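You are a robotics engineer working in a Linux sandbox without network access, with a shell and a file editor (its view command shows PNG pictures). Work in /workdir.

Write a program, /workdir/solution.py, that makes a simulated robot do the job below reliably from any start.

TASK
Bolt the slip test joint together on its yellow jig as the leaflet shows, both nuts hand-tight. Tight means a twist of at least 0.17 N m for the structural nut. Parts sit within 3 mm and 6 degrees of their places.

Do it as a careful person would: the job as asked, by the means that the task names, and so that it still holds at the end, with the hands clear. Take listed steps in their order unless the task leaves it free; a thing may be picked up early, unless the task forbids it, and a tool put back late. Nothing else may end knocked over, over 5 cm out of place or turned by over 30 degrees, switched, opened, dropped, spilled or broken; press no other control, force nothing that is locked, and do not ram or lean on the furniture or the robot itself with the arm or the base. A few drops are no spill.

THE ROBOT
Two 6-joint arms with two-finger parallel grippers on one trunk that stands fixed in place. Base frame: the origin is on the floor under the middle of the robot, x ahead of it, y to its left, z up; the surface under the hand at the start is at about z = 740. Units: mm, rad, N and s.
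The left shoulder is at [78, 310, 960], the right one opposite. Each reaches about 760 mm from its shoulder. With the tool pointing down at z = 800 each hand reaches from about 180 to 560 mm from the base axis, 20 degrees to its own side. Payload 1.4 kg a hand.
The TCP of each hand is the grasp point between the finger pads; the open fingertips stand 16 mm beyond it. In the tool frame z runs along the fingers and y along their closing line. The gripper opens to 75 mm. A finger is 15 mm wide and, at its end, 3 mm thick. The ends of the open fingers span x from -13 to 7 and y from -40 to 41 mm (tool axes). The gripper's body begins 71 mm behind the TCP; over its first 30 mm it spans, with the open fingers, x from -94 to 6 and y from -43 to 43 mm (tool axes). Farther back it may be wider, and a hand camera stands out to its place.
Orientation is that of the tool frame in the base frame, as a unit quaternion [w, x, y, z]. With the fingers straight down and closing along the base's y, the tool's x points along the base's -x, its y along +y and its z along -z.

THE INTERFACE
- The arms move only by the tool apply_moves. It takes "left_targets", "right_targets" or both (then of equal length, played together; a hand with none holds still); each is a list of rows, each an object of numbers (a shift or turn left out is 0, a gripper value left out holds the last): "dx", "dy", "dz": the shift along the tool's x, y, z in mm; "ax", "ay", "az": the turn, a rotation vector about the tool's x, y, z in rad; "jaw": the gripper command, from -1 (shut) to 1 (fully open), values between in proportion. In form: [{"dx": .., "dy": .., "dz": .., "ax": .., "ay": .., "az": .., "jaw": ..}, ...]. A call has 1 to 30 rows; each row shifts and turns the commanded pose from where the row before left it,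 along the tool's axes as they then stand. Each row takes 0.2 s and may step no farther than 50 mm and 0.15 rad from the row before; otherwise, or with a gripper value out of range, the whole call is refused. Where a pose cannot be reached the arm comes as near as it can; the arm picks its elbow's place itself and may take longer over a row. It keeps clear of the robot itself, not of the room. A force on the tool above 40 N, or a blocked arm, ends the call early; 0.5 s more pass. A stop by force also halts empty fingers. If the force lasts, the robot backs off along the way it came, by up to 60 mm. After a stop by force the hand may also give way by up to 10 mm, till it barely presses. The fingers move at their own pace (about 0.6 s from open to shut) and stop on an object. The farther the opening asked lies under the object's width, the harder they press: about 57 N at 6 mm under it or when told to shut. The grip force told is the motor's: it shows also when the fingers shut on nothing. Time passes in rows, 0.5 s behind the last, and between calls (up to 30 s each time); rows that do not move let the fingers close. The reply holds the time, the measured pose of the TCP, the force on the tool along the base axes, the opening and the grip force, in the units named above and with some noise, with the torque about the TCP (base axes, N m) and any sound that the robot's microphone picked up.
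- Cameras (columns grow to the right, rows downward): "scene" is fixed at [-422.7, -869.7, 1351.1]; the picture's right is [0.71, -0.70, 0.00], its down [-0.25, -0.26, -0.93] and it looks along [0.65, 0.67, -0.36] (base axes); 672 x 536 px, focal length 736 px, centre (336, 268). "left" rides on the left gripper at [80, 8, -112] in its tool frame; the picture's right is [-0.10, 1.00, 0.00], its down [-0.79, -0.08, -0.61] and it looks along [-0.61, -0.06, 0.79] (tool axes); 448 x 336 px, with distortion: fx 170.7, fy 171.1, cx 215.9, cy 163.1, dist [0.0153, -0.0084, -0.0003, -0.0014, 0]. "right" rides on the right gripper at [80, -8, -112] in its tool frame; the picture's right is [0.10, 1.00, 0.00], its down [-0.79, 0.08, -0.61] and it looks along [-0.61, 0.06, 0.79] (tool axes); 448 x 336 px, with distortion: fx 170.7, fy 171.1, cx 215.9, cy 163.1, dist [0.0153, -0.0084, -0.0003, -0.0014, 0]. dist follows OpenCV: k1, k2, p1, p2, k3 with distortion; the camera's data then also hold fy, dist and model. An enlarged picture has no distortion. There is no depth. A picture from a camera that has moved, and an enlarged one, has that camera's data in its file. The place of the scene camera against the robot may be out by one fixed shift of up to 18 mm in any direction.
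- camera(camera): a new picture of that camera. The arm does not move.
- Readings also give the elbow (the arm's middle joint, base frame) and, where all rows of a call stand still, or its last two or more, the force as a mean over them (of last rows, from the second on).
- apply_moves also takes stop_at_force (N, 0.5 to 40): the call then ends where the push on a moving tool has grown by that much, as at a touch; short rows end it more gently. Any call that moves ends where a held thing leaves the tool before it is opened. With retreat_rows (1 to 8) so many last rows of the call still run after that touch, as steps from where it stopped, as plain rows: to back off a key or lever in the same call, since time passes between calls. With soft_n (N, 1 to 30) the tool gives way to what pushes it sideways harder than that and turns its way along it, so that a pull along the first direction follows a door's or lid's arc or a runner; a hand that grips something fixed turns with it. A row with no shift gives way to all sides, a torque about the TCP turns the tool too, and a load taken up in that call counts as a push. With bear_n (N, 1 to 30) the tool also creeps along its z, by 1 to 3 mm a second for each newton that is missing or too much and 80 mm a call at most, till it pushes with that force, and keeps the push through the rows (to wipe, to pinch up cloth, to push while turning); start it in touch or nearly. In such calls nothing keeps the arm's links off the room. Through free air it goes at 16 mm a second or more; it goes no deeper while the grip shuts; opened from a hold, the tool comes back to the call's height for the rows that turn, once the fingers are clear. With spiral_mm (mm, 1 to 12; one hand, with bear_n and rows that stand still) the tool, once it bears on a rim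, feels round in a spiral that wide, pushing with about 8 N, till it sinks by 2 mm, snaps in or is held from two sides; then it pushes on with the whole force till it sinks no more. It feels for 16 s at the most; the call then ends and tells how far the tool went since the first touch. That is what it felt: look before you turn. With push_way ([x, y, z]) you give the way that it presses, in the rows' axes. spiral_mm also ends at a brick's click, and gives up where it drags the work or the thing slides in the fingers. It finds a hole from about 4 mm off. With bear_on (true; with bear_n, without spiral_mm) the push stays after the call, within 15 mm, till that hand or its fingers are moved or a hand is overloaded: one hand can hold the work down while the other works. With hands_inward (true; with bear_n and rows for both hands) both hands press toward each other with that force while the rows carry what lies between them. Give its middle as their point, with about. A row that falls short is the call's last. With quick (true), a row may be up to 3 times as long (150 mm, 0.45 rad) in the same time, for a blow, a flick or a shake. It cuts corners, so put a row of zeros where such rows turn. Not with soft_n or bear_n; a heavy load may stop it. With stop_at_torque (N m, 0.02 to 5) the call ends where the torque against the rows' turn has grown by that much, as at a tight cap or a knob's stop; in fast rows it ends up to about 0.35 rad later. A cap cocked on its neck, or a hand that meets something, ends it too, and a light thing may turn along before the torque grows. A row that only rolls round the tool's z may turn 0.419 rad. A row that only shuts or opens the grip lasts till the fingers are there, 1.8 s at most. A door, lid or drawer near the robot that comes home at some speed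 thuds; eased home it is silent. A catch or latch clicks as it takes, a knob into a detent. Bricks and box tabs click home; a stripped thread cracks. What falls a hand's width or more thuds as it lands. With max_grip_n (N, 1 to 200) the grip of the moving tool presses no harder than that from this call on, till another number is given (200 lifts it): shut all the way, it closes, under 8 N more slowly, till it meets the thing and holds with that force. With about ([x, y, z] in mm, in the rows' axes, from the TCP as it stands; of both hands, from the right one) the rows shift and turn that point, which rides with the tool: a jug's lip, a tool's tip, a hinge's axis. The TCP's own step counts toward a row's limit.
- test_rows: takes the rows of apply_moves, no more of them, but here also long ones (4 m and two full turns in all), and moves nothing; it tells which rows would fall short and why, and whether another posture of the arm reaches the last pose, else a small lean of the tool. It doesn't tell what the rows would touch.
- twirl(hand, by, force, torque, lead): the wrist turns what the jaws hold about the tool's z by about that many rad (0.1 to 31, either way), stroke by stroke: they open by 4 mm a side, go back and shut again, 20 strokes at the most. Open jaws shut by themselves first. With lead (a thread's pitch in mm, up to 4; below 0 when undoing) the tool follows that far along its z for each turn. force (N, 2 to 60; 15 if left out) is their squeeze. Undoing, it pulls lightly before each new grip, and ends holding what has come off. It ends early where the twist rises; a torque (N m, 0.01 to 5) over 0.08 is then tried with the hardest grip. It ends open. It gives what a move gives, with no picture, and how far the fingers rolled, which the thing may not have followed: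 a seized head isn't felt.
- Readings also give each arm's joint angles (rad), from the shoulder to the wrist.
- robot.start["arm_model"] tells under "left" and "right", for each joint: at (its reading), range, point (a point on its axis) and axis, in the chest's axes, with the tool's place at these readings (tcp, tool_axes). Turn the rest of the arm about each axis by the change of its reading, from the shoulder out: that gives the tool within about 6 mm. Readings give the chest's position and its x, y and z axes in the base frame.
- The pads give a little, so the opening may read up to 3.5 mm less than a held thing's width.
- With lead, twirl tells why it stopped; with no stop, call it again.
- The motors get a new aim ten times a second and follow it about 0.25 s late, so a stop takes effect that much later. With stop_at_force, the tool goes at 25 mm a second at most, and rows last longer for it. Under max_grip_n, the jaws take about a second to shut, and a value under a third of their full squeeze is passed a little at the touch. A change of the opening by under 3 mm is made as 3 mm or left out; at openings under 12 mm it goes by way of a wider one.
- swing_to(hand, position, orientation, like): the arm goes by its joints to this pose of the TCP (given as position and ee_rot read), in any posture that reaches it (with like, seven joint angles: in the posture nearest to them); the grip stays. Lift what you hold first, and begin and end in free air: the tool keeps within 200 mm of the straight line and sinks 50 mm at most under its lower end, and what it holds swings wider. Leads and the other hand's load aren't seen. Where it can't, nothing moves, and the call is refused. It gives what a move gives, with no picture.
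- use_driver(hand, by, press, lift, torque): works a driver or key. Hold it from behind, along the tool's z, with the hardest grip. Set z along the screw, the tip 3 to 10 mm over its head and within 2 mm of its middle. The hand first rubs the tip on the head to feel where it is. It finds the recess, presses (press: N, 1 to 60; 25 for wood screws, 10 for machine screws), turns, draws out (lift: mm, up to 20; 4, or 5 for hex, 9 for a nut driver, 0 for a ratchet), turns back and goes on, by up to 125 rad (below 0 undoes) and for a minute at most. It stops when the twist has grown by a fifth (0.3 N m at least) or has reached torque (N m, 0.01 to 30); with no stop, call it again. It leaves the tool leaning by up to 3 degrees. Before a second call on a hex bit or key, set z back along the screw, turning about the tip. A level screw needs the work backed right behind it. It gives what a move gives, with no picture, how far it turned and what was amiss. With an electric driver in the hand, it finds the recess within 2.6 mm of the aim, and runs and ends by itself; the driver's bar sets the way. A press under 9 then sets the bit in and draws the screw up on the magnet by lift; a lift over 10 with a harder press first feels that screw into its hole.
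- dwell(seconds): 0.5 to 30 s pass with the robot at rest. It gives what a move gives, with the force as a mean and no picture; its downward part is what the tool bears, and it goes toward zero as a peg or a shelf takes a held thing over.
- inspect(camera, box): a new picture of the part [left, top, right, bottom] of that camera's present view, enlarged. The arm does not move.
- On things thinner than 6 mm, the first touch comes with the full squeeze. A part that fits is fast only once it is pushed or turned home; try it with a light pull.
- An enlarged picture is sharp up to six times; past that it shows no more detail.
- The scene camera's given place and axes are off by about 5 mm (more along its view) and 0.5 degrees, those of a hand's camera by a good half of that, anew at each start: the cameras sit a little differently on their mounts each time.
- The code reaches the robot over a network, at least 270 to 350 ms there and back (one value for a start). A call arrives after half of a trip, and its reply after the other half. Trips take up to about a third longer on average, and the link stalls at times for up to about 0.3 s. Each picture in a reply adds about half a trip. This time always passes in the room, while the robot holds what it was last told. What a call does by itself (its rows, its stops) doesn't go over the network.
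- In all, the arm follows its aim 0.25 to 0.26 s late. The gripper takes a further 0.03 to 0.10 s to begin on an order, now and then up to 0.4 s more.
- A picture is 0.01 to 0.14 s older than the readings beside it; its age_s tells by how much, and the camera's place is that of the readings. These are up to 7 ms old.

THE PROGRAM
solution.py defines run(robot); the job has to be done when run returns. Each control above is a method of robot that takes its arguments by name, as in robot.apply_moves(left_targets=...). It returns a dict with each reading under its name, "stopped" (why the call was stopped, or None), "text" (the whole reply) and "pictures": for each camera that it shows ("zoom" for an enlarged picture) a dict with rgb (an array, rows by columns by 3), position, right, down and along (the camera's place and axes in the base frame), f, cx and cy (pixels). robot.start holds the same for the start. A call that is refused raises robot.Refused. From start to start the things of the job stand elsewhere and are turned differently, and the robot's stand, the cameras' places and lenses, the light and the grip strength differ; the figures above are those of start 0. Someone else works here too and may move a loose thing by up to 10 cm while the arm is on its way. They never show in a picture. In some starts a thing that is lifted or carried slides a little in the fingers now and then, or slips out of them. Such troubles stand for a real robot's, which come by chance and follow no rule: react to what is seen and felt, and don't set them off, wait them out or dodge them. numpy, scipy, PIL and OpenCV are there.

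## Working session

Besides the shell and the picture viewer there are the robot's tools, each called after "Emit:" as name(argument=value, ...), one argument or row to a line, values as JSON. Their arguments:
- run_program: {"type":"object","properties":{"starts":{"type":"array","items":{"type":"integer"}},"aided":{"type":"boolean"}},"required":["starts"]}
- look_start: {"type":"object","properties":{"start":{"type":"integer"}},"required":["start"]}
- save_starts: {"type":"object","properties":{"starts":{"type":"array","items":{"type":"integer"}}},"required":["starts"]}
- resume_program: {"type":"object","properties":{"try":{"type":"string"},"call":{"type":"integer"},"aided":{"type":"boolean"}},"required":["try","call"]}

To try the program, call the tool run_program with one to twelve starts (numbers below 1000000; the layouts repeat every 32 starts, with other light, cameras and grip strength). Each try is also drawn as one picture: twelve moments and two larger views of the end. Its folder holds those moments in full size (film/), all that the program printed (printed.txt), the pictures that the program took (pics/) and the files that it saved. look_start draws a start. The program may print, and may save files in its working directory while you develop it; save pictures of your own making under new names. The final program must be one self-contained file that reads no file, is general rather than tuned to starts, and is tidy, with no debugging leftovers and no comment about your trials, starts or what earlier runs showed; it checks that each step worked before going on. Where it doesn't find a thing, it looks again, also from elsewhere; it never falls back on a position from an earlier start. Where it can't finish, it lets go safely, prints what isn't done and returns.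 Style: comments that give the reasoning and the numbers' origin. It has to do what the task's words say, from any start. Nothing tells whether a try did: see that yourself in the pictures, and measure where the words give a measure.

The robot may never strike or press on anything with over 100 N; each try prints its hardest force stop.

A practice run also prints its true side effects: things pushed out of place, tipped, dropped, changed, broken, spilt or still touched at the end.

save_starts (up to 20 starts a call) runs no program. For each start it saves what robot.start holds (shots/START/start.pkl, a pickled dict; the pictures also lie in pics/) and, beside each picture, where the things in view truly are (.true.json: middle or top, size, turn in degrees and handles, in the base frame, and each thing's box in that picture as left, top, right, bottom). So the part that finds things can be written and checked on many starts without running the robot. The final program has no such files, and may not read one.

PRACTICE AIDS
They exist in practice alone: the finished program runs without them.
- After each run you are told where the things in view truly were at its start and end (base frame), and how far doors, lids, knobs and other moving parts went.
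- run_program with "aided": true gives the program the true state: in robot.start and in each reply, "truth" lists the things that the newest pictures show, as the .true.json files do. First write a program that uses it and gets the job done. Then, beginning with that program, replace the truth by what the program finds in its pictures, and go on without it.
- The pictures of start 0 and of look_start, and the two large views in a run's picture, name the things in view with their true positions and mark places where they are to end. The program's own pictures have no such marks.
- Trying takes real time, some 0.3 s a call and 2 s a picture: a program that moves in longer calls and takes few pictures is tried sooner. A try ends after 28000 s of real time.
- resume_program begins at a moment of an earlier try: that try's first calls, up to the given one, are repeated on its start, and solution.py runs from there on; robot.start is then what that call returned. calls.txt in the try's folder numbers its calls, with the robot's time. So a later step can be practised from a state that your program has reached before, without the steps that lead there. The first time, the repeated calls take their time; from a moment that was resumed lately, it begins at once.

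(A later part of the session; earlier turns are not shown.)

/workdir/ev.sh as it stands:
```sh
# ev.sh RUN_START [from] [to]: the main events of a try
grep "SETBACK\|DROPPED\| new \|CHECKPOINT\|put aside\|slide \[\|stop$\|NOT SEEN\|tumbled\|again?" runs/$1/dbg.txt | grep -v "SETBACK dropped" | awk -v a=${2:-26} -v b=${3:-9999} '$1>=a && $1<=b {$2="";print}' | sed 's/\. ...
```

Emit:
run_program(
  starts=[225,240,224,248,229,251,226,246],
  aided=true,
)

```text
start 225: the program ran to its end; ended at 1470 s after 631 calls; force stops 0; side effects: none; picture: runs/016_start225/film.png
truly, at the start (base frame, mm): cover plate middle [435.0, 296.0, 761.0], turned -92.0 degrees; cover plate middle [515.0, 294.0, 761.0], turned -92.0 degrees; pull plate middle [595.0, 291.0, 763.0], turned 88.0 degrees; pull plate middle [675.0, 289.0, 763.0], turned -92.0 degrees; structural bolt middle [759.0, -212.0, 768.0], turned -128.0 degrees; hardened washer middle [461.0, -137.0, 760.0], turned -87.0 degrees; hardened washer middle [531.0, -133.0, 760.0], turned -87.0 degrees; structural bolt middle [724.0, -293.0, 768.0], turned -174.0 degrees; hardened washer middle [464.0, -207.0, 760.0], turned -87.0 degrees; hardened washer middle [534.0, -203.0, 760.0], turned -87.0 degrees; structural nut middle [497.0, -283.0, 754.0], turned 80.0 degrees; structural nut middle [581.0, -280.0, 754.0], turned -74.0 degrees; yellow duster middle [503.0, 585.0, 756.0], its own corners [[500.0, 558.0, 740.0], [565.0, 522.0, 757.0], [562.0, 646.0, 711.0], [425.0, 605.0, 741.0]], 24% lying open; blue t-shirt middle [611.0, -434.0, 790.0], its own corners (two of the hem, then the upper outer ends) [[653.0, -338.0, 746.0], [635.0, -368.0, 745.0], [571.0, -337.0, 774.0],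 [585.0, -339.0, 748.0]], the middle of its top edge [590.0, -490.0, 825.0], 12% lying open; laundry tub middle [605.0, -438.0, 780.0], turned -90.0 degrees
truly, at the end (base frame, mm): cover plate middle [551.0, 50.0, 789.0], turned 90.0 degrees; cover plate middle [549.0, 51.0, 773.0], turned 90.0 degrees; pull plate middle [549.0, 112.0, 781.0], turned 90.0 degrees; pull plate middle [550.0, -11.0, 781.0], turned -90.0 degrees; structural bolt middle [550.0, 20.0, 784.0], turned -154.0 degrees; structural bolt middle [550.0, 80.0, 784.0], turned -94.0 degrees; hardened washer middle [550.0, 21.0, 794.0], turned -153.0 degrees; hardened washer middle [550.0, 80.0, 794.0], turned -17.0 degrees; structural nut middle [550.0, 20.0, 803.0], turned -172.0 degrees; structural nut middle [550.0, 80.0, 803.0], turned 24.0 degrees; yellow duster middle [503.0, 585.0, 756.0], its own corners [[500.0, 558.0, 740.0], [565.0, 522.0, 757.0], [562.0, 646.0, 711.0], [425.0, 605.0, 741.0]], 24% lying open; blue t-shirt middle [611.0, -434.0, 790.0], its own corners (two of the hem, then the upper outer ends) [[653.0, -338.0, 746.0], [635.0, -368.0, 745.0], [571.0, -337.0, 774.0], [585.0, -339.0, 748.0]], the middle of its top edge [590.0, -490.0, 825.0], 12% lying open; laundry tub middle [605.0, -438.0, 780.0], turned -90.0 degrees; plate board middle [555.0, 293.0, 749.0], turned -92.0 degrees

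start 240: the program ran to its end; ended at 1326 s after 575 calls; force stops 0; side effects: none; picture: runs/016_start240/film.png
truly, at the start (base frame, mm): cover plate middle [431.0, 276.0, 761.0], turned -90.0 degrees; cover plate middle [511.0, 276.0, 761.0], turned -90.0 degrees; pull plate middle [591.0, 275.0, 763.0], turned 90.0 degrees; pull plate middle [671.0, 275.0, 763.0], turned -90.0 degrees; structural bolt middle [793.0, -226.0, 768.0], turned 104.0 degrees; hardened washer middle [470.0, -185.0, 760.0], turned -90.0 degrees; hardened washer middle [540.0, -185.0, 760.0], turned -90.0 degrees; structural bolt middle [410.0, -283.0, 768.0], turned -23.0 degrees; hardened washer middle [470.0, -255.0, 760.0], turned -90.0 degrees; hardened washer middle [540.0, -255.0, 760.0], turned -90.0 degrees; structural nut middle [490.0, -325.0, 754.0], turned -90.0 degrees; structural nut middle [580.0, -325.0, 754.0], turned -90.0 degrees; plate board middle [551.0, 276.0, 749.0], turned -90.0 degrees; slip joint jig middle [550.0, 0.0, 762.0], turned -90.0 degrees; blue t-shirt middle [611.0, -484.0, 790.0], its own corners (two of the hem, then the upper outer ends) [[653.0, -388.0, 746.0], [635.0, -418.0, 745.0], [571.0, -387.0, 774.0], [585.0, -389.0, 748.0]], the middle of its top edge [590.0, -540.0, 825.0], 12% lying open; laundry tub middle [605.0, -488.0, 780.0], turned -90.0 degrees
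truly, at the end (base frame, mm): cover plate middle [550.0, 1.0, 789.0], turned -90.0 degrees; cover plate middle [550.0, 1.0, 773.0], turned -90.0 degrees; pull plate middle [550.0, 63.0, 781.0], turned 90.0 degrees; pull plate middle [550.0, -61.0, 781.0], turned -90.0 degrees; structural bolt middle [550.0, -30.0, 784.0], turned 145.0 degrees; hardened washer middle [550.0, 30.0, 794.0], turned -130.0 degrees; structural bolt middle [550.0, 30.0, 784.0], turned -34.0 degrees; hardened washer middle [550.0, -30.0, 794.0], turned -129.0 degrees; structural nut middle [550.0, -30.0, 803.0], turned -54.0 degrees; structural nut middle [550.0, 30.0, 803.0], turned -43.0 degrees; blue t-shirt middle [611.0, -484.0, 790.0], its own corners (two of the hem, then the upper outer ends) [[653.0, -388.0, 746.0], [635.0, -418.0, 745.0], [571.0, -387.0, 774.0], [585.0, -389.0, 748.0]], the middle of its top edge [590.0, -540.0, 825.0], 12% lying open; laundry tub middle [605.0, -488.0, 780.0], turned -90.0 degrees; plate board middle [551.0, 276.0, 749.0], turned -90.0 degrees; bolt board middle [560.0, -255.0, 750.0], turned -90.0 degrees

start 224: the program ran to its end; ended at 1451 s after 635 calls; force stops 0; side effects: none; picture: runs/016_start224/film.png
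truly, at the start (base frame, mm): cover plate middle [425.0, 186.0, 761.0], turned -91.0 degrees; cover plate middle [505.0, 184.0, 761.0], turned -91.0 degrees; pull plate middle [585.0, 183.0, 763.0], turned 89.0 degrees; pull plate middle [665.0, 182.0, 763.0], turned -91.0 degrees; structural bolt middle [360.0, -270.0, 768.0], turned 103.0 degrees; hardened washer middle [483.0, -232.0, 760.0], turned -94.0 degrees; hardened washer middle [553.0, -236.0, 760.0], turned -94.0 degrees; structural bolt middle [722.0, -269.0, 750.0], turned 84.0 degrees; hardened washer middle [479.0, -302.0, 760.0], turned -94.0 degrees; hardened washer middle [548.0, -306.0, 760.0], turned -94.0 degrees; structural nut middle [494.0, -373.0, 754.0], turned -94.0 degrees; structural nut middle [539.0, -373.0, 754.0], turned -68.0 degrees; plate board middle [545.0, 184.0, 749.0], turned -91.0 degrees; slip joint jig middle [550.0, -50.0, 762.0], turned -90.0 degrees; blue t-shirt middle [611.0, -534.0, 790.0], its own corners (two of the hem, then the upper outer ends) [[653.0, -438.0, 746.0], [635.0, -468.0, 745.0], [571.0, -437.0, 774.0], [585.0, -439.0, 748.0]], the middle of its top edge [590.0, -590.0, 825.0], 12% lying open; laundry tub middle [605.0, -538.0, 780.0], turned -90.0 degrees
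truly, at the end (base frame, mm): cover plate middle [550.0, -51.0, 773.0], turned -90.0 degrees; cover plate middle [551.0, -51.0, 789.0], turned -90.0 degrees; pull plate middle [550.0, 12.0, 781.0], turned 90.0 degrees; pull plate middle [551.0, -113.0, 781.0], turned -90.0 degrees; structural bolt middle [550.0, -20.0, 784.0], turned 86.0 degrees; hardened washer middle [550.0, -20.0, 794.0], turned -83.0 degrees; structural bolt middle [550.0, -80.0, 784.0], turned 86.0 degrees; hardened washer middle [550.0, -81.0, 794.0], turned -41.0 degrees; structural nut middle [550.0, -80.0, 803.0], turned -66.0 degrees; structural nut middle [550.0, -20.0, 803.0], turned 7.0 degrees; blue t-shirt middle [611.0, -534.0, 790.0], its own corners (two of the hem, then the upper outer ends) [[653.0, -438.0, 746.0], [635.0, -468.0, 745.0], [571.0, -437.0, 774.0], [585.0, -439.0, 748.0]], the middle of its top edge [590.0, -590.0, 825.0], 12% lying open; bolt board middle [568.0, -307.0, 750.0], turned -94.0 degrees; laundry tub middle [605.0, -538.0, 780.0], turned -90.0 degrees

start 248: the program ran to its end; ended at 1400 s after 597 calls; force stops 0; side effects: none; picture: runs/016_start248/film.png
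truly, at the start (base frame, mm): cover plate middle [433.0, 181.0, 761.0], turned -90.0 degrees; cover plate middle [513.0, 181.0, 761.0], turned -90.0 degrees; pull plate middle [593.0, 181.0, 763.0], turned 90.0 degrees; pull plate middle [673.0, 181.0, 763.0], turned -90.0 degrees; structural bolt middle [464.0, -409.0, 776.0], turned -99.0 degrees; hardened washer middle [484.0, -274.0, 760.0], turned -94.0 degrees; hardened washer middle [554.0, -279.0, 760.0], turned -94.0 degrees; structural bolt middle [731.0, -396.0, 750.0], turned 95.0 degrees; hardened washer middle [479.0, -344.0, 760.0], turned -94.0 degrees; hardened washer middle [549.0, -348.0, 760.0], turned -94.0 degrees; structural nut middle [543.0, -426.0, 754.0], turned 0.0 degrees; structural nut middle [585.0, -421.0, 754.0], turned -94.0 degrees; yellow duster middle [503.0, 435.0, 756.0], its own corners [[500.0, 408.0, 740.0], [565.0, 372.0, 757.0], [562.0, 496.0, 711.0], [425.0, 455.0, 741.0]], 24% lying open; bolt board middle [569.0, -350.0, 750.0], turned -94.0 degrees; blue t-shirt middle [611.0, -584.0, 790.0], its own corners (two of the hem, then the upper outer ends) [[653.0, -488.0, 746.0], [635.0, -518.0, 745.0], [571.0, -487.0, 774.0], [585.0, -489.0, 748.0]], the middle of its top edge [590.0, -640.0, 825.0], 12% lying open; laundry tub middle [605.0, -588.0, 780.0], turned -90.0 degrees
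truly, at the end (base frame, mm): cover plate middle [551.0, -100.0, 773.0], turned -90.0 degrees; cover plate middle [550.0, -100.0, 789.0], turned -90.0 degrees; pull plate middle [551.0, -38.0, 781.0], turned 90.0 degrees; pull plate middle [551.0, -162.0, 781.0], turned -90.0 degrees; structural bolt middle [550.0, -70.0, 784.0], turned -34.0 degrees; hardened washer middle [550.0, -130.0, 794.0], turned -84.0 degrees; structural bolt middle [550.0, -130.0, 784.0], turned 87.0 degrees; hardened washer middle [550.0, -70.0, 794.0], turned -37.0 degrees; structural nut middle [550.0, -70.0, 803.0], turned 57.0 degrees; structural nut middle [550.0, -130.0, 803.0], turned -59.0 degrees; yellow duster middle [503.0, 435.0, 756.0], its own corners [[500.0, 408.0, 740.0], [565.0, 372.0, 757.0], [562.0, 496.0, 711.0], [425.0, 455.0, 741.0]], 24% lying open; bolt board middle [569.0, -350.0, 750.0], turned -94.0 degrees; blue t-shirt middle [611.0, -584.0, 790.0], its own corners (two of the hem, then the upper outer ends) [[653.0, -488.0, 746.0], [635.0, -518.0, 745.0], [571.0, -487.0, 774.0], [585.0, -489.0, 748.0]], the middle of its top edge [590.0, -640.0, 825.0], 12% lying open; laundry tub middle [605.0, -588.0, 780.0], turned -90.0 degrees

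start 229: the program ran to its end; ended at 1339 s after 593 calls; force stops 0; side effects: none; picture: runs/016_start229/film.png
truly, at the start (base frame, mm): cover plate middle [427.0, 280.0, 761.0], turned -92.0 degrees; cover plate middle [507.0, 277.0, 761.0], turned -92.0 degrees; pull plate middle [587.0, 274.0, 763.0], turned 88.0 degrees; pull plate middle [667.0, 272.0, 763.0], turned -92.0 degrees; structural bolt middle [784.0, -279.0, 768.0], turned 150.0 degrees; hardened washer middle [461.0, -192.0, 760.0], turned -87.0 degrees; hardened washer middle [531.0, -189.0, 760.0], turned -87.0 degrees; structural bolt middle [649.0, -61.0, 768.0], turned 162.0 degrees; hardened washer middle [464.0, -262.0, 760.0], turned -87.0 degrees; hardened washer middle [534.0, -259.0, 760.0], turned -87.0 degrees; structural nut middle [488.0, -331.0, 754.0], turned -87.0 degrees; structural nut middle [578.0, -327.0, 754.0], turned -87.0 degrees; yellow duster middle [503.0, 535.0, 756.0], its own corners [[500.0, 508.0, 740.0], [565.0, 472.0, 757.0], [562.0, 596.0, 711.0], [425.0, 555.0, 741.0]], 24% lying open; blue t-shirt middle [611.0, -484.0, 790.0], its own corners (two of the hem, then the upper outer ends) [[653.0, -388.0, 746.0], [635.0, -418.0, 745.0], [571.0, -387.0, 774.0], [585.0, -389.0, 748.0]], the middle of its top edge [590.0, -540.0, 825.0], 12% lying open; laundry tub middle [605.0, -488.0, 780.0], turned -90.0 degrees; bolt board middle [554.0, -258.0, 750.0], turned -87.0 degrees
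truly, at the end (base frame, mm): cover plate middle [551.0, -1.0, 789.0], turned -90.0 degrees; cover plate middle [551.0, 0.0, 773.0], turned -91.0 degrees; pull plate middle [550.0, 62.0, 781.0], turned 90.0 degrees; pull plate middle [550.0, -61.0, 781.0], turned -90.0 degrees; structural bolt middle [550.0, -30.0, 784.0], turned -154.0 degrees; hardened washer middle [551.0, 30.0, 794.0], turned -113.0 degrees; structural bolt middle [550.0, 30.0, 784.0], turned 146.0 degrees; hardened washer middle [550.0, -30.0, 794.0], turned -9.0 degrees; structural nut middle [550.0, -30.0, 803.0], turned 9.0 degrees; structural nut middle [550.0, 30.0, 803.0], turned 8.0 degrees; yellow duster middle [503.0, 535.0, 756.0], its own corners [[500.0, 508.0, 740.0], [565.0, 472.0, 757.0], [562.0, 596.0, 711.0], [425.0, 555.0, 741.0]], 24% lying open; blue t-shirt middle [611.0, -484.0, 790.0], its own corners (two of the hem, then the upper outer ends) [[653.0, -388.0, 746.0], [635.0, -418.0, 745.0], [571.0, -387.0, 774.0], [585.0, -389.0, 748.0]], the middle of its top edge [590.0, -540.0, 825.0], 12% lying open; laundry tub middle [605.0, -488.0, 780.0], turned -90.0 degrees; plate board middle [547.0, 276.0, 749.0], turned -92.0 degrees; bolt board middle [554.0, -258.0, 750.0], turned -87.0 degrees; wooden case middle [459.0, -435.0, 594.0], turned -90.0 degrees

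start 251: the program ran to its end; ended at 516 s after 217 calls; force stops 0; side effects: none; picture: runs/016_start251/film.png
truly, at the start (base frame, mm): cover plate middle [435.0, 318.0, 761.0], turned -92.0 degrees; cover plate middle [515.0, 316.0, 761.0], turned -92.0 degrees; pull plate middle [595.0, 314.0, 763.0], turned 88.0 degrees; pull plate middle [675.0, 312.0, 763.0], turned -92.0 degrees; structural bolt middle [647.0, -55.0, 768.0], turned -74.0 degrees; hardened washer middle [464.0, -141.0, 760.0], turned -88.0 degrees; hardened washer middle [534.0, -139.0, 760.0], turned -88.0 degrees; structural bolt middle [772.0, -189.0, 768.0], turned 0.0 degrees; hardened washer middle [466.0, -211.0, 760.0], turned -88.0 degrees; hardened washer middle [536.0, -209.0, 760.0], turned -88.0 degrees; structural nut middle [489.0, -280.0, 754.0], turned -88.0 degrees; structural nut middle [579.0, -277.0, 754.0], turned -88.0 degrees; yellow duster middle [503.0, 585.0, 756.0], its own corners [[500.0, 558.0, 740.0], [565.0, 522.0, 757.0], [562.0, 646.0, 711.0], [425.0, 605.0, 741.0]], 24% lying open; blue t-shirt middle [611.0, -434.0, 790.0], its own corners (two of the hem, then the upper outer ends) [[653.0, -338.0, 746.0], [635.0, -368.0, 745.0], [571.0, -337.0, 774.0], [585.0, -339.0, 748.0]], the middle of its top edge [590.0, -490.0, 825.0], 12% lying open; plate board middle [555.0, 315.0, 749.0], turned -92.0 degrees; laundry tub middle [605.0, -438.0, 780.0], turned -90.0 degrees
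truly, at the end (base frame, mm): cover plate middle [435.0, 318.0, 761.0], turned -92.0 degrees; cover plate middle [515.0, 316.0, 761.0], turned -92.0 degrees; pull plate middle [595.0, 314.0, 763.0], turned 88.0 degrees; pull plate middle [675.0, 312.0, 763.0], turned -92.0 degrees; structural bolt middle [556.0, 108.0, 770.0], turned -6.0 degrees; hardened washer middle [464.0, -141.0, 760.0], turned -88.0 degrees; hardened washer middle [534.0, -139.0, 760.0], turned -88.0 degrees; structural bolt middle [401.0, 51.0, 768.0], turned 90.0 degrees; hardened washer middle [466.0, -211.0, 760.0], turned -88.0 degrees; hardened washer middle [536.0, -209.0, 760.0], turned -88.0 degrees; structural nut middle [489.0, -280.0, 754.0], turned -88.0 degrees; structural nut middle [579.0, -277.0, 754.0], turned -88.0 degrees; yellow duster middle [503.0, 585.0, 756.0], its own corners [[500.0, 558.0, 740.0], [565.0, 522.0, 757.0], [562.0, 646.0, 711.0], [425.0, 605.0, 741.0]], 24% lying open; blue t-shirt middle [611.0, -434.0, 790.0], its own corners (two of the hem, then the upper outer ends) [[653.0, -338.0, 746.0], [635.0, -368.0, 745.0], [571.0, -337.0, 774.0], [585.0, -339.0, 748.0]], the middle of its top edge [590.0, -490.0, 825.0], 12% lying open; plate board middle [555.0, 315.0, 749.0], turned -92.0 degrees; laundry tub middle [605.0, -438.0, 780.0], turned -90.0 degrees
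Stopped: the hand came down on something. Not done: bolt, bolt, washer, washer, cover plate, pull plate, pull plate, cover plate, washer, washer, nut, nut

start 226: the program ran to its end; ended at 1488 s after 625 calls; force stops 0; side effects: none; picture: runs/016_start226/film.png
truly, at the start (base frame, mm): cover plate middle [428.0, 188.0, 761.0], turned -83.0 degrees; cover plate middle [507.0, 197.0, 761.0], turned -83.0 degrees; pull plate middle [586.0, 207.0, 763.0], turned 97.0 degrees; pull plate middle [666.0, 216.0, 763.0], turned -83.0 degrees; structural bolt middle [716.0, -390.0, 750.0], turned 94.0 degrees; hardened washer middle [470.0, -235.0, 760.0], turned -90.0 degrees; hardened washer middle [540.0, -235.0, 760.0], turned -90.0 degrees; structural bolt middle [403.0, -299.0, 768.0], turned -65.0 degrees; hardened washer middle [470.0, -305.0, 760.0], turned -90.0 degrees; hardened washer middle [540.0, -305.0, 760.0], turned -90.0 degrees; structural nut middle [490.0, -375.0, 754.0], turned -90.0 degrees; structural nut middle [580.0, -375.0, 754.0], turned -90.0 degrees; plate board middle [547.0, 202.0, 749.0], turned -83.0 degrees; slip joint jig middle [550.0, -50.0, 762.0], turned -90.0 degrees; blue t-shirt middle [611.0, -534.0, 790.0], its own corners (two of the hem, then the upper outer ends) [[653.0, -438.0, 746.0], [635.0, -468.0, 745.0], [571.0, -437.0, 774.0], [585.0, -439.0, 748.0]], the middle of its top edge [590.0, -590.0, 825.0], 12% lying open; laundry tub middle [605.0, -538.0, 780.0], turned -90.0 degrees
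truly, at the end (base frame, mm): cover plate middle [551.0, -50.0, 773.0], turned -90.0 degrees; cover plate middle [550.0, -50.0, 789.0], turned -90.0 degrees; pull plate middle [549.0, 12.0, 781.0], turned 90.0 degrees; pull plate middle [549.0, -112.0, 781.0], turned -90.0 degrees; structural bolt middle [550.0, -80.0, 784.0], turned 85.0 degrees; hardened washer middle [550.0, -80.0, 794.0], turned -84.0 degrees; structural bolt middle [550.0, -20.0, 784.0], turned -94.0 degrees; hardened washer middle [550.0, -20.0, 794.0], turned -59.0 degrees; structural nut middle [550.0, -80.0, 803.0], turned -49.0 degrees; structural nut middle [550.0, -20.0, 803.0], turned -53.0 degrees; bolt board middle [560.0, -305.0, 750.0], turned -90.0 degrees; blue t-shirt middle [611.0, -534.0, 790.0], its own corners (two of the hem, then the upper outer ends) [[653.0, -438.0, 746.0], [635.0, -468.0, 745.0], [571.0, -437.0, 774.0], [585.0, -439.0, 748.0]], the middle of its top edge [590.0, -590.0, 825.0], 12% lying open; laundry tub middle [605.0, -538.0, 780.0], turned -90.0 degrees

start 246: the program ran to its end; ended at 1345 s after 582 calls; force stops 0; side effects: none; picture: runs/016_start246/film.png
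truly, at the start (base frame, mm): cover plate middle [433.0, 310.0, 761.0], turned -90.0 degrees; cover plate middle [513.0, 310.0, 761.0], turned -90.0 degrees; pull plate middle [593.0, 311.0, 763.0], turned 90.0 degrees; pull plate middle [673.0, 311.0, 763.0], turned -90.0 degrees; structural bolt middle [747.0, -245.0, 768.0], turned 18.0 degrees; hardened washer middle [470.0, -135.0, 760.0], turned -90.0 degrees; hardened washer middle [540.0, -135.0, 760.0], turned -90.0 degrees; structural bolt middle [655.0, -277.0, 776.0], turned -167.0 degrees; hardened washer middle [470.0, -205.0, 760.0], turned -90.0 degrees; hardened washer middle [540.0, -205.0, 760.0], turned -90.0 degrees; structural nut middle [491.0, -284.0, 754.0], turned 134.0 degrees; structural nut middle [580.0, -275.0, 754.0], turned -90.0 degrees; yellow duster middle [503.0, 585.0, 756.0], its own corners [[500.0, 558.0, 740.0], [565.0, 522.0, 757.0], [562.0, 646.0, 711.0], [425.0, 605.0, 741.0]], 24% lying open; blue t-shirt middle [611.0, -434.0, 790.0], its own corners (two of the hem, then the upper outer ends) [[653.0, -338.0, 746.0], [635.0, -368.0, 745.0], [571.0, -337.0, 774.0], [585.0, -339.0, 748.0]], the middle of its top edge [590.0, -490.0, 825.0], 12% lying open; laundry tub middle [605.0, -438.0, 780.0], turned -90.0 degrees; plate board middle [553.0, 310.0, 749.0], turned -90.0 degrees
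truly, at the end (base frame, mm): cover plate middle [550.0, 51.0, 789.0], turned -90.0 degrees; cover plate middle [551.0, 51.0, 773.0], turned -90.0 degrees; pull plate middle [550.0, 113.0, 781.0], turned 90.0 degrees; pull plate middle [550.0, -11.0, 781.0], turned -90.0 degrees; structural bolt middle [550.0, 20.0, 784.0], turned 26.0 degrees; hardened washer middle [550.0, 80.0, 794.0], turned -75.0 degrees; structural bolt middle [550.0, 80.0, 784.0], turned -94.0 degrees; hardened washer middle [550.0, 20.0, 794.0], turned -26.0 degrees; structural nut middle [550.0, 20.0, 803.0], turned -118.0 degrees; structural nut middle [550.0, 80.0, 803.0], turned -47.0 degrees; yellow duster middle [503.0, 585.0, 756.0], its own corners [[500.0, 558.0, 740.0], [565.0, 522.0, 757.0], [562.0, 646.0, 711.0], [425.0, 605.0, 741.0]], 24% lying open; blue t-shirt middle [611.0, -434.0, 790.0], its own corners (two of the hem, then the upper outer ends) [[653.0, -338.0, 746.0], [635.0, -368.0, 745.0], [571.0, -337.0, 774.0], [585.0, -339.0, 748.0]], the middle of its top edge [590.0, -490.0, 825.0], 12% lying open; laundry tub middle [605.0, -438.0, 780.0], turned -90.0 degrees; plate board middle [552.0, 310.0, 749.0], turned -90.0 degrees
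```

```bash
cd /workdir; for s in 251 225 240 224 248 229 226 246; do echo "== $s"; bash ev.sh 016_start$s; done
```

```text
== 251
26  new pull plate q 0.9 [675, 306, 762] 0.0 0.01;26  new pull plate q 0.89 [595, 308, 762] -179.93 0.05;26  CK 0;53  ! the bolt doesn't go down;62  HELD NOT SEEN;64  ! stopped in row 1 (right hand): the held thing left the tool; the commanded pose is n;69  ! right hand out of reach, approached as far as the arm can;69  take bolt [772, -193, 767] right cost 16.63 ht 9/65 skew [0, 0.0] stop;75  ! a bolt isn't where it was;106  new bolt q 0.65 [771, -193, 767] 20.38 0.03;106  take bolt [771, -193, 767] right cost 15.97 ht 7/65 skew [0, 0.0] stop;144  ! the hand came down on something;208  put aside 1.88;
== 225
52  CK 1;52  take bolt [759, -216, 767] right cost 9.06 ht 10/62 skew [0, 0.0] stop;97  CK 2;121  CK 3;150  CK 4;178  CK 5;204  CK 6;204  slide [675, 285, 762] cost 0.85 -1/47 125;240  CK 7;270  CK 8;295  CK 9;321  CK 10;465  CK 11;
== 240
48  CK 1;48  take bolt [792, -227, 767] right cost 32.92 ht 6/65 skew [-4, 0.0] stop;94  CK 2;118  CK 3;142  CK 4;173  CK 5;199  CK 6;199  slide [671, 272, 763] cost 0.52 0/40 125;236  CK 7;264  CK 8;289  CK 9;313  CK 10;448  CK 11;
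== 224
48  CK 1;48  take bolt [722, -268, 750] right cost 14.4 ht -2/44 skew [0, 0.0] stop;91  ! the bolt doesn't go down;109  CK 2;134  CK 3;162  CK 4;189  CK 5;216  CK 6;216  slide [663, 180, 762] cost 0.77 -1/47 85;228  take pull plate [587, 182, 762] left cost 6.83 ht -77/34 skew [14, 0.0] stop;275  CK 7;304  CK 8;329  CK 9;353  CK 10;488  CK 11;
== 248
48  CK 1;48  take bolt [731, -394, 750] right cost 15.27 ht 8/43 skew [0, -10.0] stop;68  take bolt [343, -17, 752] left cost 7.1 ht 58/-31 skew [0, 0.0] stop;80  ! left hand out of reach, approached as far as the arm can;93  ! the bolt doesn't go down;109  CK 2;135  CK 3;159  CK 4;185  CK 5;212  CK 6;212  slide [672, 181, 762] cost 0.8 0/48 85;222  take pull plate [596, 181, 762] left cost 5.35 ht -76/34 skew [14, 0.0] stop;267  CK 7;295  CK 8;321  CK 9;345  CK 10;469  CK 11;
== 229
52  CK 1;52  take bolt [786, -277, 767] right cost 12.53 ht 0/65 skew [0, 0.0] stop;94  CK 2;114  ! the washer doesn't go down;130  CK 3;154  CK 4;185  CK 5;211  CK 6;211  slide [666, 271, 762] cost 0.62 -1/45 125;247  CK 7;275  CK 8;300  CK 9;324  CK 10;454  CK 11;
== 226
48  CK 1;48  take bolt [717, -384, 750] right cost 15.43 ht -2/39 skew [-10, -10.0] stop;93  CK 2;118  CK 3;142  CK 4;168  CK 5;195  CK 6;195  slide [662, 218, 763] cost 0.78 7/48 85;205  take pull plate [591, 209, 762] left cost 5.08 ht -75/39 skew [7, 0.0] stop;207  again? rack 0.71 168 [-12, -2, -0];252  CK 7;252  take cover plate [505, 198, 761] left cost 6.05 ht -82/19 skew [0, 0.0] stop;298  CK 8;323  CK 9;347  CK 10;353  ! a nut isn't where it was;358  new nut q 0.61 [621, -309, 754] 0.0 0.0;500  CK 11;
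== 246
48  CK 1;48  take bolt [748, -248, 767] right cost 6.39 ht 4/56 skew [0, 0.0] stop;70  again? rack 0.48 207 [-14, 1, 1];70  again? rack 0.46 201 [-6, 3, 0];70  again? rack 0.48 207 [-14, 1, 1];70  again? rack 0.37 129 [76, 3, -0];92  CK 2;116  CK 3;143  CK 4;170  CK 5;196  CK 6;196  slide [673, 305, 763] cost 0.62 0/45 125;234  CK 7;260  CK 8;285  CK 9;309  CK 10;443  CK 11;
```

```bash
cd /workdir && awk '$1>=26 && $1<=110' runs/016_start251/dbg.txt | grep -v "measure \(jig\|tray\|rack\)" | cut -c1-190 | head -130
```

```text
 26   85.7    identify pull plate [1.09, 0.97, 0.58]
 26   85.7    measure pull plate q 0.91 n 186 [0.6, -1.4, -1.5, -0.0, 0.0, -1.7] chi 0.61
 26   85.7   new pull plate q 0.9 [675.95, 306.23, 762.91] 0.0 0.01 
 26   85.7    identify pull plate [1.08, 0.95, 0.56]
 26   85.7    measure pull plate q 0.9 n 240 [0.7, 1.0, -1.0, 0.1, 0.1, -1.6] chi 0.59
 26   85.7   new pull plate q 0.89 [595.93, 308.53, 762.93] -179.93 0.05 
 26   85.7 CHECKPOINT 0
 26   85.7 take bolt [646.95, -60.18, 767.54] right cost 1.81 ht 19/44 skew [4.0, 0.0] 
 26   85.7  travel left [270.0, 450.0, 1000.0] [0, 0, 0, 0, 0, 100]
 27   97.7  travel right [621.11, -69.82, 834.72] [14, 0, 0, 0, 100, 100]
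 30  103.9    measure bolt q 0.67 n 435 [0.1, 0.1, -0.3, -0.2, 0.7, -0.1] chi 2.26
 32  108.4    measure bolt q 0.58 n 444 [-0.6, 0.7, -0.4, 0.1, 0.2, 0.0] chi 1.22
 32  108.4   at 16.0 miss [-1.7, -1.1, -2.1, -0.4, 0.7, -0.2] lead [1.1, 0.1, 0.5, 0.1, -0.3, -0.3] F [-10.9, -4.7, 1.9]
 34  111.2    measure bolt q 0.53 n 440 [-0.7, 0.1, -0.1, 0.0, 0.4, 0.0] chi 1.66
 34  111.2   at 0.0 miss [0.9, 0.7, -0.9, 0.2, 0.2, 0.1] lead [0.0, -0.9, -0.7, -0.2, 0.0, -0.4] F [-1.4, -0.9, 2.5]
 35  114.0   shut 14.6 [0.4, 0.5, 0.1, 0.2, 0.1, 0.2]
 37  116.7    held q 0.61 n 352 [-0.1, -0.2, -0.1, 2.9, 0.5, 2.7] slide 0.3 *
 37  116.7    held q 0.6 n 353 [-0.1, -0.6, -0.1, 1.8, 0.6, 3.3] slide 3 
 37  116.7 offer bolt 30 cost 0.7 ht 63/45 margin 0.73
 37  116.7  travel right [548.92, 72.19, 831.88] [0, 1, 0, 3, 0, 0]
 40  122.2    held q 0.66 n 151 [-0.8, -0.2, 1.1, -1.0, 0.2, 0.1] slide 0.3 *
 40  122.2    held q 0.65 n 164 [-0.7, -0.3, 1.1, -1.3, -1.8, 0.5] slide 3 
 42  125.6    held q 0.69 n 150 [-0.6, 0.1, 1.0, -0.3, 0.2, -0.1] slide 0.3 *
 42  125.6    held q 0.66 n 165 [-0.5, -0.0, 0.9, -0.3, -1.5, 0.3] slide 3 
 42  125.6   at 26.2 miss [2.3, 1.7, 0.2, 0.6, -0.8, -0.3] lead [0.8, 1.3, 2.1, 0.3, -0.2, 0.2] F [4.9, 2.8, 0.4]
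 44  128.0    held q 0.64 n 155 [0.7, -0.1, -0.4, -0.4, -1.2, 0.1] slide 0.3 *
 44  128.0    held q 0.68 n 170 [0.9, -0.2, -0.7, -0.4, -2.5, 0.4] slide 3 
 44  128.0   at 15.2 miss [1.4, 0.5, 0.8, -1.3, 0.2, -0.5] lead [2.3, 2.6, 1.7, 0.6, -0.6, 0.2] F [3.5, 0.4, 1.0]
 46  131.5    held q 0.62 n 147 [0.7, -0.1, -0.8, 0.1, -0.5, 0.4] slide 0.3 *
 46  131.5    held q 0.64 n 148 [1.0, -0.1, -1.2, 0.0, -0.7, 0.3] slide 3 
 46  131.5   lowered to 1.2 off [0.24, 1.03, 5.39] lean 1.16 enough 5.2 F [0.1, -2.5, 4.8] TRUE [550, 81, 790] y-31 t1
 48  134.0    held q 0.64 n 144 [0.5, -0.1, -0.7, 0.1, -0.3, 0.3] slide 0.3 *
 48  134.0    held q 0.64 n 145 [0.6, -0.2, -1.0, 0.3, -0.5, 0.5] slide 3 
 48  134.0   lowered to -4.8 off [0.48, 0.73, 4.75] lean 1.13 enough 5.2 F [-14.1, -11.4, 13.2] TRUE [550, 80, 790] y-31 t1
 50  136.4    held q 0.61 n 149 [0.5, -0.1, -0.8, 0.4, -0.1, 0.1] slide 0.3 *
 50  136.4    held q 0.62 n 149 [0.7, -0.1, -1.1, 0.3, -0.0, 0.1] slide 3 
 50  136.4   lowered to -1.0 off [0.49, 0.48, 5.57] lean 0.67 enough 3.5 F [-10.9, -10.3, 7.4] TRUE [550, 81, 790] y-31 t1
 52  138.8    held q 0.63 n 145 [0.4, -0.1, -0.8, 0.2, -0.0, 0.3] slide 0.3 *
 52  138.8    held q 0.63 n 148 [0.5, -0.1, -1.0, 0.1, -0.0, 0.3] slide 3 
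 52  138.8   lowered to -6.0 off [0.06, 0.65, 4.96] lean 0.92 enough 3.5 F [-13.8, -11.5, 14.6] TRUE [550, 81, 790] y-31 t1
 53  141.9 SETBACK the bolt doesn't go down
 55  145.6 offer bolt 30 cost 0.67 ht 64/43 margin 0.65
 55  145.6  travel right [548.2, 73.28, 832.75] [0, 0, 0, 0, 0, 0]
 58  147.9    held q 0.65 n 167 [-0.8, 0.1, 0.7, -0.4, -0.5, -0.3] slide 0.3 *
 58  147.9    held q 0.66 n 167 [-0.9, 0.1, 0.8, -0.5, -2.2, -0.3] slide 3 
 60  151.1    held q 0.66 n 168 [-0.5, 0.1, 0.6, 0.0, -0.0, -0.2] slide 0.3 *
 60  151.1    held q 0.66 n 168 [-0.6, 0.1, 0.8, 0.1, -0.4, -0.2] slide 3 
 60  151.1   at 26.2 miss [1.1, -0.5, -0.2, -0.1, 0.2, -0.2] lead [2.3, 0.6, 2.5, 0.4, -0.6, 0.2] F [-12.6, -6.9, -0.7]
 62  153.4    held q 0.13 n 164 [-0.3, -0.3, 0.6, -6.4, -0.4, -6.9] slide 0.3 
 62  153.4    held q 0.29 n 107 [-13.0, -1.0, -10.6, -3.1, 8.1, -5.9] slide 3 
 62  153.4    held q 0.35 n 116 [-12.0, -1.4, -9.6, -0.7, 14.4, -5.1] slide 12 
 62  153.4   HELD NOT SEEN
 63  153.4    held q 0.1 n 129 [0.1, -0.2, 0.1, -3.5, -0.2, -3.9] slide 0.3 
 63  153.4    held q 0.14 n 130 [2.2, -0.8, 3.5, -3.3, -0.6, -3.0] slide 3 
 63  153.4    held q 0.24 n 81 [19.4, 2.2, 17.3, 3.6, 0.1, 0.1] slide 12 
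 63  153.4   HELD NOT SEEN
 63  153.4   at 15.2 miss [-1.6, -2.2, -2.8, -0.3, 0.6, -0.1] lead [2.8, 0.8, 2.1, 0.2, -0.6, 0.2] F [0.0, 0.9, 0.5]
 64  156.9   HALTED stopped in row 1 (right hand): the held thing left the tool; the commanded pose is now the measured one [-7.0, -4.1, -0.6] [0.04, -0.05, 0.02]
 64  156.9 SETBACK stopped in row 1 (right hand): the held thing left the tool; the commanded pose is now the measured one
 68  161.9    measure bolt q 0.29 n 328 [-1.0, -2.6, -0.1, 3.3, -2.9, -1.7] chi 2.52
 68  161.9 confirm bolt 30 False [0.0, 0.0, 0.0, 0.0, 0.0, 0.0] TRUE [558, 106, 770] y-10 t104
 68  161.9  travel right [420.02, 75.58, 950.0] [0, 0, 0, 0, 100, 0]
 69  166.1   HALTED right hand out of reach, approached as far as the arm can [1.2, 0.4, 1.6] [-0.01, -0.04, 0.03]
 69  166.1 SETBACK right hand out of reach, approached as far as the arm can
 69  166.1 take bolt [772.16, -193.08, 767.7] right cost 16.63 ht 9/65 skew [0.0, 0.0] stop
 69  166.1  travel right [728.87, -200.0, 857.33] [0, 0, 0, 0, 0, 0]
 72  176.9    measure bolt q 0.64 n 424 [0.8, -0.8, 0.1, -0.1, -0.3, 20.7] chi 3.78
 74  181.7    measure bolt q 0.27 n 342 [-5.6, 2.9, 5.9, 0.2, 0.1, 0.1] chi 4.7
 75  181.7    measure bolt q 0.34 n 280 [10.0, 13.9, 1.9, 1.2, 2.5, 7.7] chi 3.84
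 75  181.7 SETBACK a bolt isn't where it was
 77  188.5  travel right [470.0, -193.29, 950.0] [0, 0, 0, 0, 0, 0]
 82  192.8  travel right [470.0, -124.44, 950.0] [0, 0, 0, 0, 0, 0]
 87  215.2  travel right [470.0, -284.44, 950.0] [0, 0, 0, 0, 0, 0]
 92  235.8  travel right [423.33, -124.44, 950.0] [0, 0, 0, 0, 0, 0]
 97  255.4  travel right [423.33, -284.44, 950.0] [0, 0, 0, 0, 0, 0]
102  271.6  travel right [270.0, -450.0, 1000.0] [0, 0, 100, 0, 100, 100]
103  288.9  travel left [470.0, 45.56, 950.0] [0, 0, 0, 0, 0, 100]
106  294.5    measure bolt q 0.71 n 73 [1.5, -0.9, -0.5, -0.0, 0.0, 7.1] chi 0.81
106  294.5   new bolt q 0.65 [771.68, -193.68, 767.66] 20.38 0.03 
106  294.5 take bolt [771.68, -193.68, 767.66] right cost 15.97 ht 7/65 skew [0.0, 0.0] stop
106  294.5  travel left [270.0, 450.0, 1000.0] [0, 0, 0, 0, 0, 100]
107  311.6  travel right [728.22, -199.37, 857.3] [40, 23, 3, 3, 100, 100]
110  317.9    measure bolt q 0.65 n 426 [0.6, -0.5, -1.0, -0.0, -0.1, 2.0] chi 1.0
```

```bash
cd /workdir && cat t50.py && python t50.py runs/016_start251 4 46 52 58 60 62 63 68 72 74 75 82 92
```

```text
from dev import *
L=run_log(sys.argv[1]);ims=[load(L[int(k)][2]['file'])['rgb'] for k in sys.argv[3:]]
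sheet(ims,int(sys.argv[2]));print([i.shape for i in ims])
[(333, 448, 3), (333, 448, 3), (333, 448, 3), (333, 448, 3), (333, 448, 3), (333, 448, 3), (333, 448, 3), (333, 448, 3), (333, 448, 3), (333, 448, 3), (333, 448, 3), (333, 448, 3)]
```

```bash
cd /workdir && awk '$1>=110 && $1<=220' runs/016_start251/dbg.txt | grep -v "measure \(tray\|rack\)\|slide 3\|slide 12\| travel " | cut -c1-170 | head -70
```

```text
110  317.9    measure bolt q 0.65 n 426 [0.6, -0.5, -1.0, -0.0, -0.1, 2.0] chi 1.0
112  322.3    measure bolt q 0.63 n 415 [1.2, -1.0, -0.9, 0.1, -0.3, -0.0] chi 1.7
112  322.3   at 16.0 miss [0.8, 0.7, -2.5, -0.6, 0.4, 0.5] lead [2.3, 0.8, 0.4, 0.7, -0.6, 0.1] F [-9.2, -1.4, 1.6]
114  325.1    measure bolt q 0.63 n 410 [0.5, -0.0, -0.0, -0.1, -0.1, 0.1] chi 0.65
114  325.1   at 0.0 miss [1.0, 0.4, 1.6, 0.0, -0.4, -0.1] lead [2.3, 2.0, -0.8, 0.2, -0.1, 0.5] F [-13.0, -2.1, 3.7]
115  327.7   shut 14.4 [0.2, 0.4, 1.1, 0.1, -0.3, -0.0]
117  330.5    held q 0.6 n 382 [-0.3, 0.1, 0.4, -0.0, -0.7, 0.2] slide 0.3 *
119  337.0    measure jig q 0.7 n 450 [1.3, 2.1, 1.3, 0.2, -0.1, 0.0] chi 1.42
121  340.6    held q 0.65 n 382 [-0.2, 0.0, 0.4, 0.4, 0.5, 0.1] slide 0.3 *
121  340.6   at 10.0 miss [0.3, 1.6, -0.7, 0.8, -0.3, 0.7] lead [3.5, 3.1, 7.5, 1.4, -1.2, 0.2] F [-2.5, -3.2, 1.3]
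125  348.1    measure bolt q 0.61 n 377 [0.2, -0.5, -0.1, 0.1, 0.1, -0.1] chi 0.4
125  348.1 take bolt [400.38, 124.87, 769.97] left cost 1.82 ht -80/19 skew [0.0, 0.0] 
129  364.3    measure jig q 0.77 n 543 [-1.5, -3.3, 1.4, -1.1, 0.1, -0.2] chi 2.11
130  364.3    measure bolt q 0.81 n 487 [1.9, 0.3, -1.1, 0.1, 0.0, 0.2] chi 1.2
132  368.3    measure bolt q 0.82 n 477 [-0.4, -1.7, -1.6, 0.2, 0.0, 0.1] chi 1.28
132  368.3   at 16.0 miss [0.0, -0.5, -0.1, -0.0, 0.3, 0.8] lead [-1.8, -1.9, -0.4, -0.2, -0.1, -0.5] F [-4.0, 2.9, 1.9]
134  370.8    measure bolt q 0.8 n 468 [0.3, -1.6, -1.0, 0.2, -0.0, 0.0] chi 0.99
134  370.8   at 0.0 miss [0.8, 0.1, 0.6, 0.3, -0.0, 0.2] lead [-2.0, -2.9, -0.5, -0.3, 0.2, -0.1] F [-4.4, 1.4, 2.3]
135  373.2   shut 14.6 [0.2, 0.9, 0.2, 0.2, 0.1, 0.2]
137  375.9    held q 0.77 n 399 [-1.5, 0.2, 1.3, -0.1, 0.3, -0.2] slide 0.3 *
137  375.9 offer bolt 30 cost 1.14 ht -20/20 margin 0.91
139  381.9    measure jig q 0.72 n 610 [-0.2, -0.7, 0.3, -0.1, 0.1, 0.1] chi 0.85
140  381.9    held q 0.77 n 251 [-0.9, -0.1, 1.3, 0.0, 0.1, -0.0] slide 0.3 *
140  381.9    measure jig q 0.8 n 584 [-0.0, 0.2, 0.2, -0.1, 0.1, 0.0] chi 0.88
142  385.4    held q 0.77 n 264 [-0.7, 0.0, 1.0, -0.2, 0.1, -0.2] slide 0.3 *
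142  385.4    measure jig q 0.79 n 580 [0.5, 1.5, -0.0, 0.0, 0.0, 0.2] chi 2.89
142  385.4   at 26.2 miss [-0.3, 2.0, -1.7, 0.0, 0.1, -0.5] lead [-0.3, -2.9, 0.2, -0.1, -0.2, 0.1] F [6.4, -3.1, 2.3]
144  388.1    held q 0.77 n 257 [-0.5, -0.1, 0.8, 0.0, 0.5, 0.2] slide 0.3 *
144  388.1    measure jig q 0.77 n 573 [-0.7, 0.8, -2.6, 0.2, 0.2, 0.1] chi 5.54
144  388.1   at 15.2 miss [-1.5, 3.9, -9.9, 0.7, -0.0, -0.1] lead [-0.6, -2.2, -1.3, -0.0, -0.1, -0.0] F [2.3, -2.6, 15.9]
144  388.1 SETBACK the hand came down on something
146  393.6 offer bolt 30 cost 1.13 ht -20/21 margin 0.94
148  395.7    measure jig q 0.72 n 611 [-0.1, -2.4, 1.1, -0.1, -0.0, -0.1] chi 4.53
149  395.7    held q 0.78 n 248 [-0.5, -0.1, 0.8, 0.1, 0.1, 0.0] slide 0.3 *
149  395.7    measure jig q 0.8 n 583 [-0.1, -0.4, 0.6, -0.0, 0.0, -0.1] chi 1.89
151  399.0    held q 0.75 n 271 [-0.4, -0.0, 0.6, -0.1, 0.1, -0.1] slide 0.3 *
151  399.0    measure jig q 0.79 n 575 [-0.0, 0.8, 0.2, 0.0, -0.0, 0.0] chi 1.46
151  399.0   at 26.2 miss [-0.8, -0.0, -1.6, 0.3, 0.1, -0.4] lead [-0.3, -2.5, 0.0, -0.3, -0.3, -0.2] F [-2.3, 1.3, 2.2]
153  401.6    held q 0.76 n 266 [-0.2, -0.0, 0.4, 0.1, 0.2, 0.1] slide 0.3 *
153  401.6    measure jig q 0.78 n 562 [-0.4, 1.3, -2.4, 0.2, 0.2, 0.1] chi 5.33
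153  401.6   at 15.2 miss [-1.6, 2.3, -9.6, 0.6, 0.5, 0.2] lead [-0.9, -3.2, -1.4, -0.1, -0.1, -0.4] F [0.1, -0.8, 15.0]
153  401.6 SETBACK the hand came down on something
155  407.0 offer bolt 30 cost 1.13 ht -20/21 margin 0.96
157  409.3    measure jig q 0.71 n 608 [0.9, -0.9, 1.4, -0.1, -0.0, 0.1] chi 3.49
158  409.3    held q 0.8 n 254 [0.1, -0.1, 0.3, 1.3, 0.1, 3.3] slide 0.3 *
158  409.3    measure jig q 0.79 n 587 [0.1, 0.0, 0.7, -0.0, -0.0, -0.0] chi 1.96
160  412.8    held q 0.76 n 266 [0.1, 0.1, -0.1, 0.0, 0.0, 0.2] slide 0.3 *
160  412.8    measure jig q 0.79 n 576 [-0.1, -0.1, 0.1, 0.0, 0.0, 0.0] chi 0.39
160  412.8   at 26.2 miss [-1.6, 0.9, -1.9, 0.4, 0.5, 0.6] lead [0.4, -2.8, 0.3, -0.2, -0.4, -0.1] F [3.2, -1.6, 4.3]
162  415.6    held q 0.81 n 252 [0.1, -0.0, -0.1, -0.0, 0.2, 0.1] slide 0.3 *
162  415.6    measure jig q 0.77 n 565 [-0.0, 2.1, -2.0, 0.1, 0.1, 0.2] chi 5.47
162  415.6   at 15.2 miss [-2.6, 4.7, -9.8, 0.9, 0.7, 0.1] lead [-0.8, -2.4, -1.3, 0.1, -0.0, 0.2] F [-1.0, 0.2, 13.5]
162  415.6 SETBACK the hand came down on something
164  421.0 offer bolt 30 cost 1.13 ht -16/21 margin 0.96
166  423.4    measure jig q 0.71 n 608 [0.1, -1.4, 1.1, -0.1, -0.0, 0.0] chi 2.97
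167  423.4    held q 0.78 n 257 [-0.0, -0.0, -0.0, -0.0, 0.0, -0.2] slide 0.3 *
167  423.4    measure jig q 0.8 n 575 [-0.2, -0.2, 0.4, -0.0, -0.0, -0.1] chi 1.25
169  426.8    held q 0.78 n 272 [0.1, -0.0, -0.0, 0.1, 0.1, 0.2] slide 0.3 *
169  426.8    measure jig q 0.79 n 575 [0.0, 0.1, 0.3, -0.0, 0.0, 0.0] chi 0.64
169  426.8   at 26.2 miss [-1.4, 0.1, -2.0, 0.2, 0.2, -0.2] lead [1.1, -2.2, 1.0, -0.2, -0.3, -0.1] F [-0.6, -0.6, 3.1]
171  429.6    held q 0.78 n 251 [0.0, 0.0, -0.1, 0.0, 0.4, 0.1] slide 0.3 *
171  429.6    measure jig q 0.77 n 570 [0.2, 1.5, -1.7, 0.2, 0.1, 0.1] chi 4.44
171  429.6   at 15.2 miss [-2.9, 4.3, -9.7, 0.6, 0.6, 0.3] lead [-0.0, -2.5, -0.8, -0.0, -0.1, -0.5] F [0.9, -1.6, 14.9]
171  429.6 SETBACK the hand came down on something
173  435.1 offer bolt 30 cost 1.12 ht -16/22 margin 0.98
175  437.4    measure jig q 0.71 n 610 [0.3, -1.1, 1.0, -0.1, -0.0, 0.1] chi 2.72
176  437.4    held q 0.79 n 250 [-0.0, -0.0, 0.0, -0.0, 0.1, 0.0] slide 0.3 *
176  437.4    measure jig q 0.8 n 581 [-0.0, -0.1, 0.5, -0.1, -0.0, -0.0] chi 1.43
178  441.0    held q 0.76 n 271 [0.1, 0.0, -0.0, 0.1, 0.0, 0.1] slide 0.3 *
178  441.0    measure jig q 0.79 n 573 [-0.1, -0.2, 0.3, 0.0, -0.0, 0.0] chi 0.72
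```

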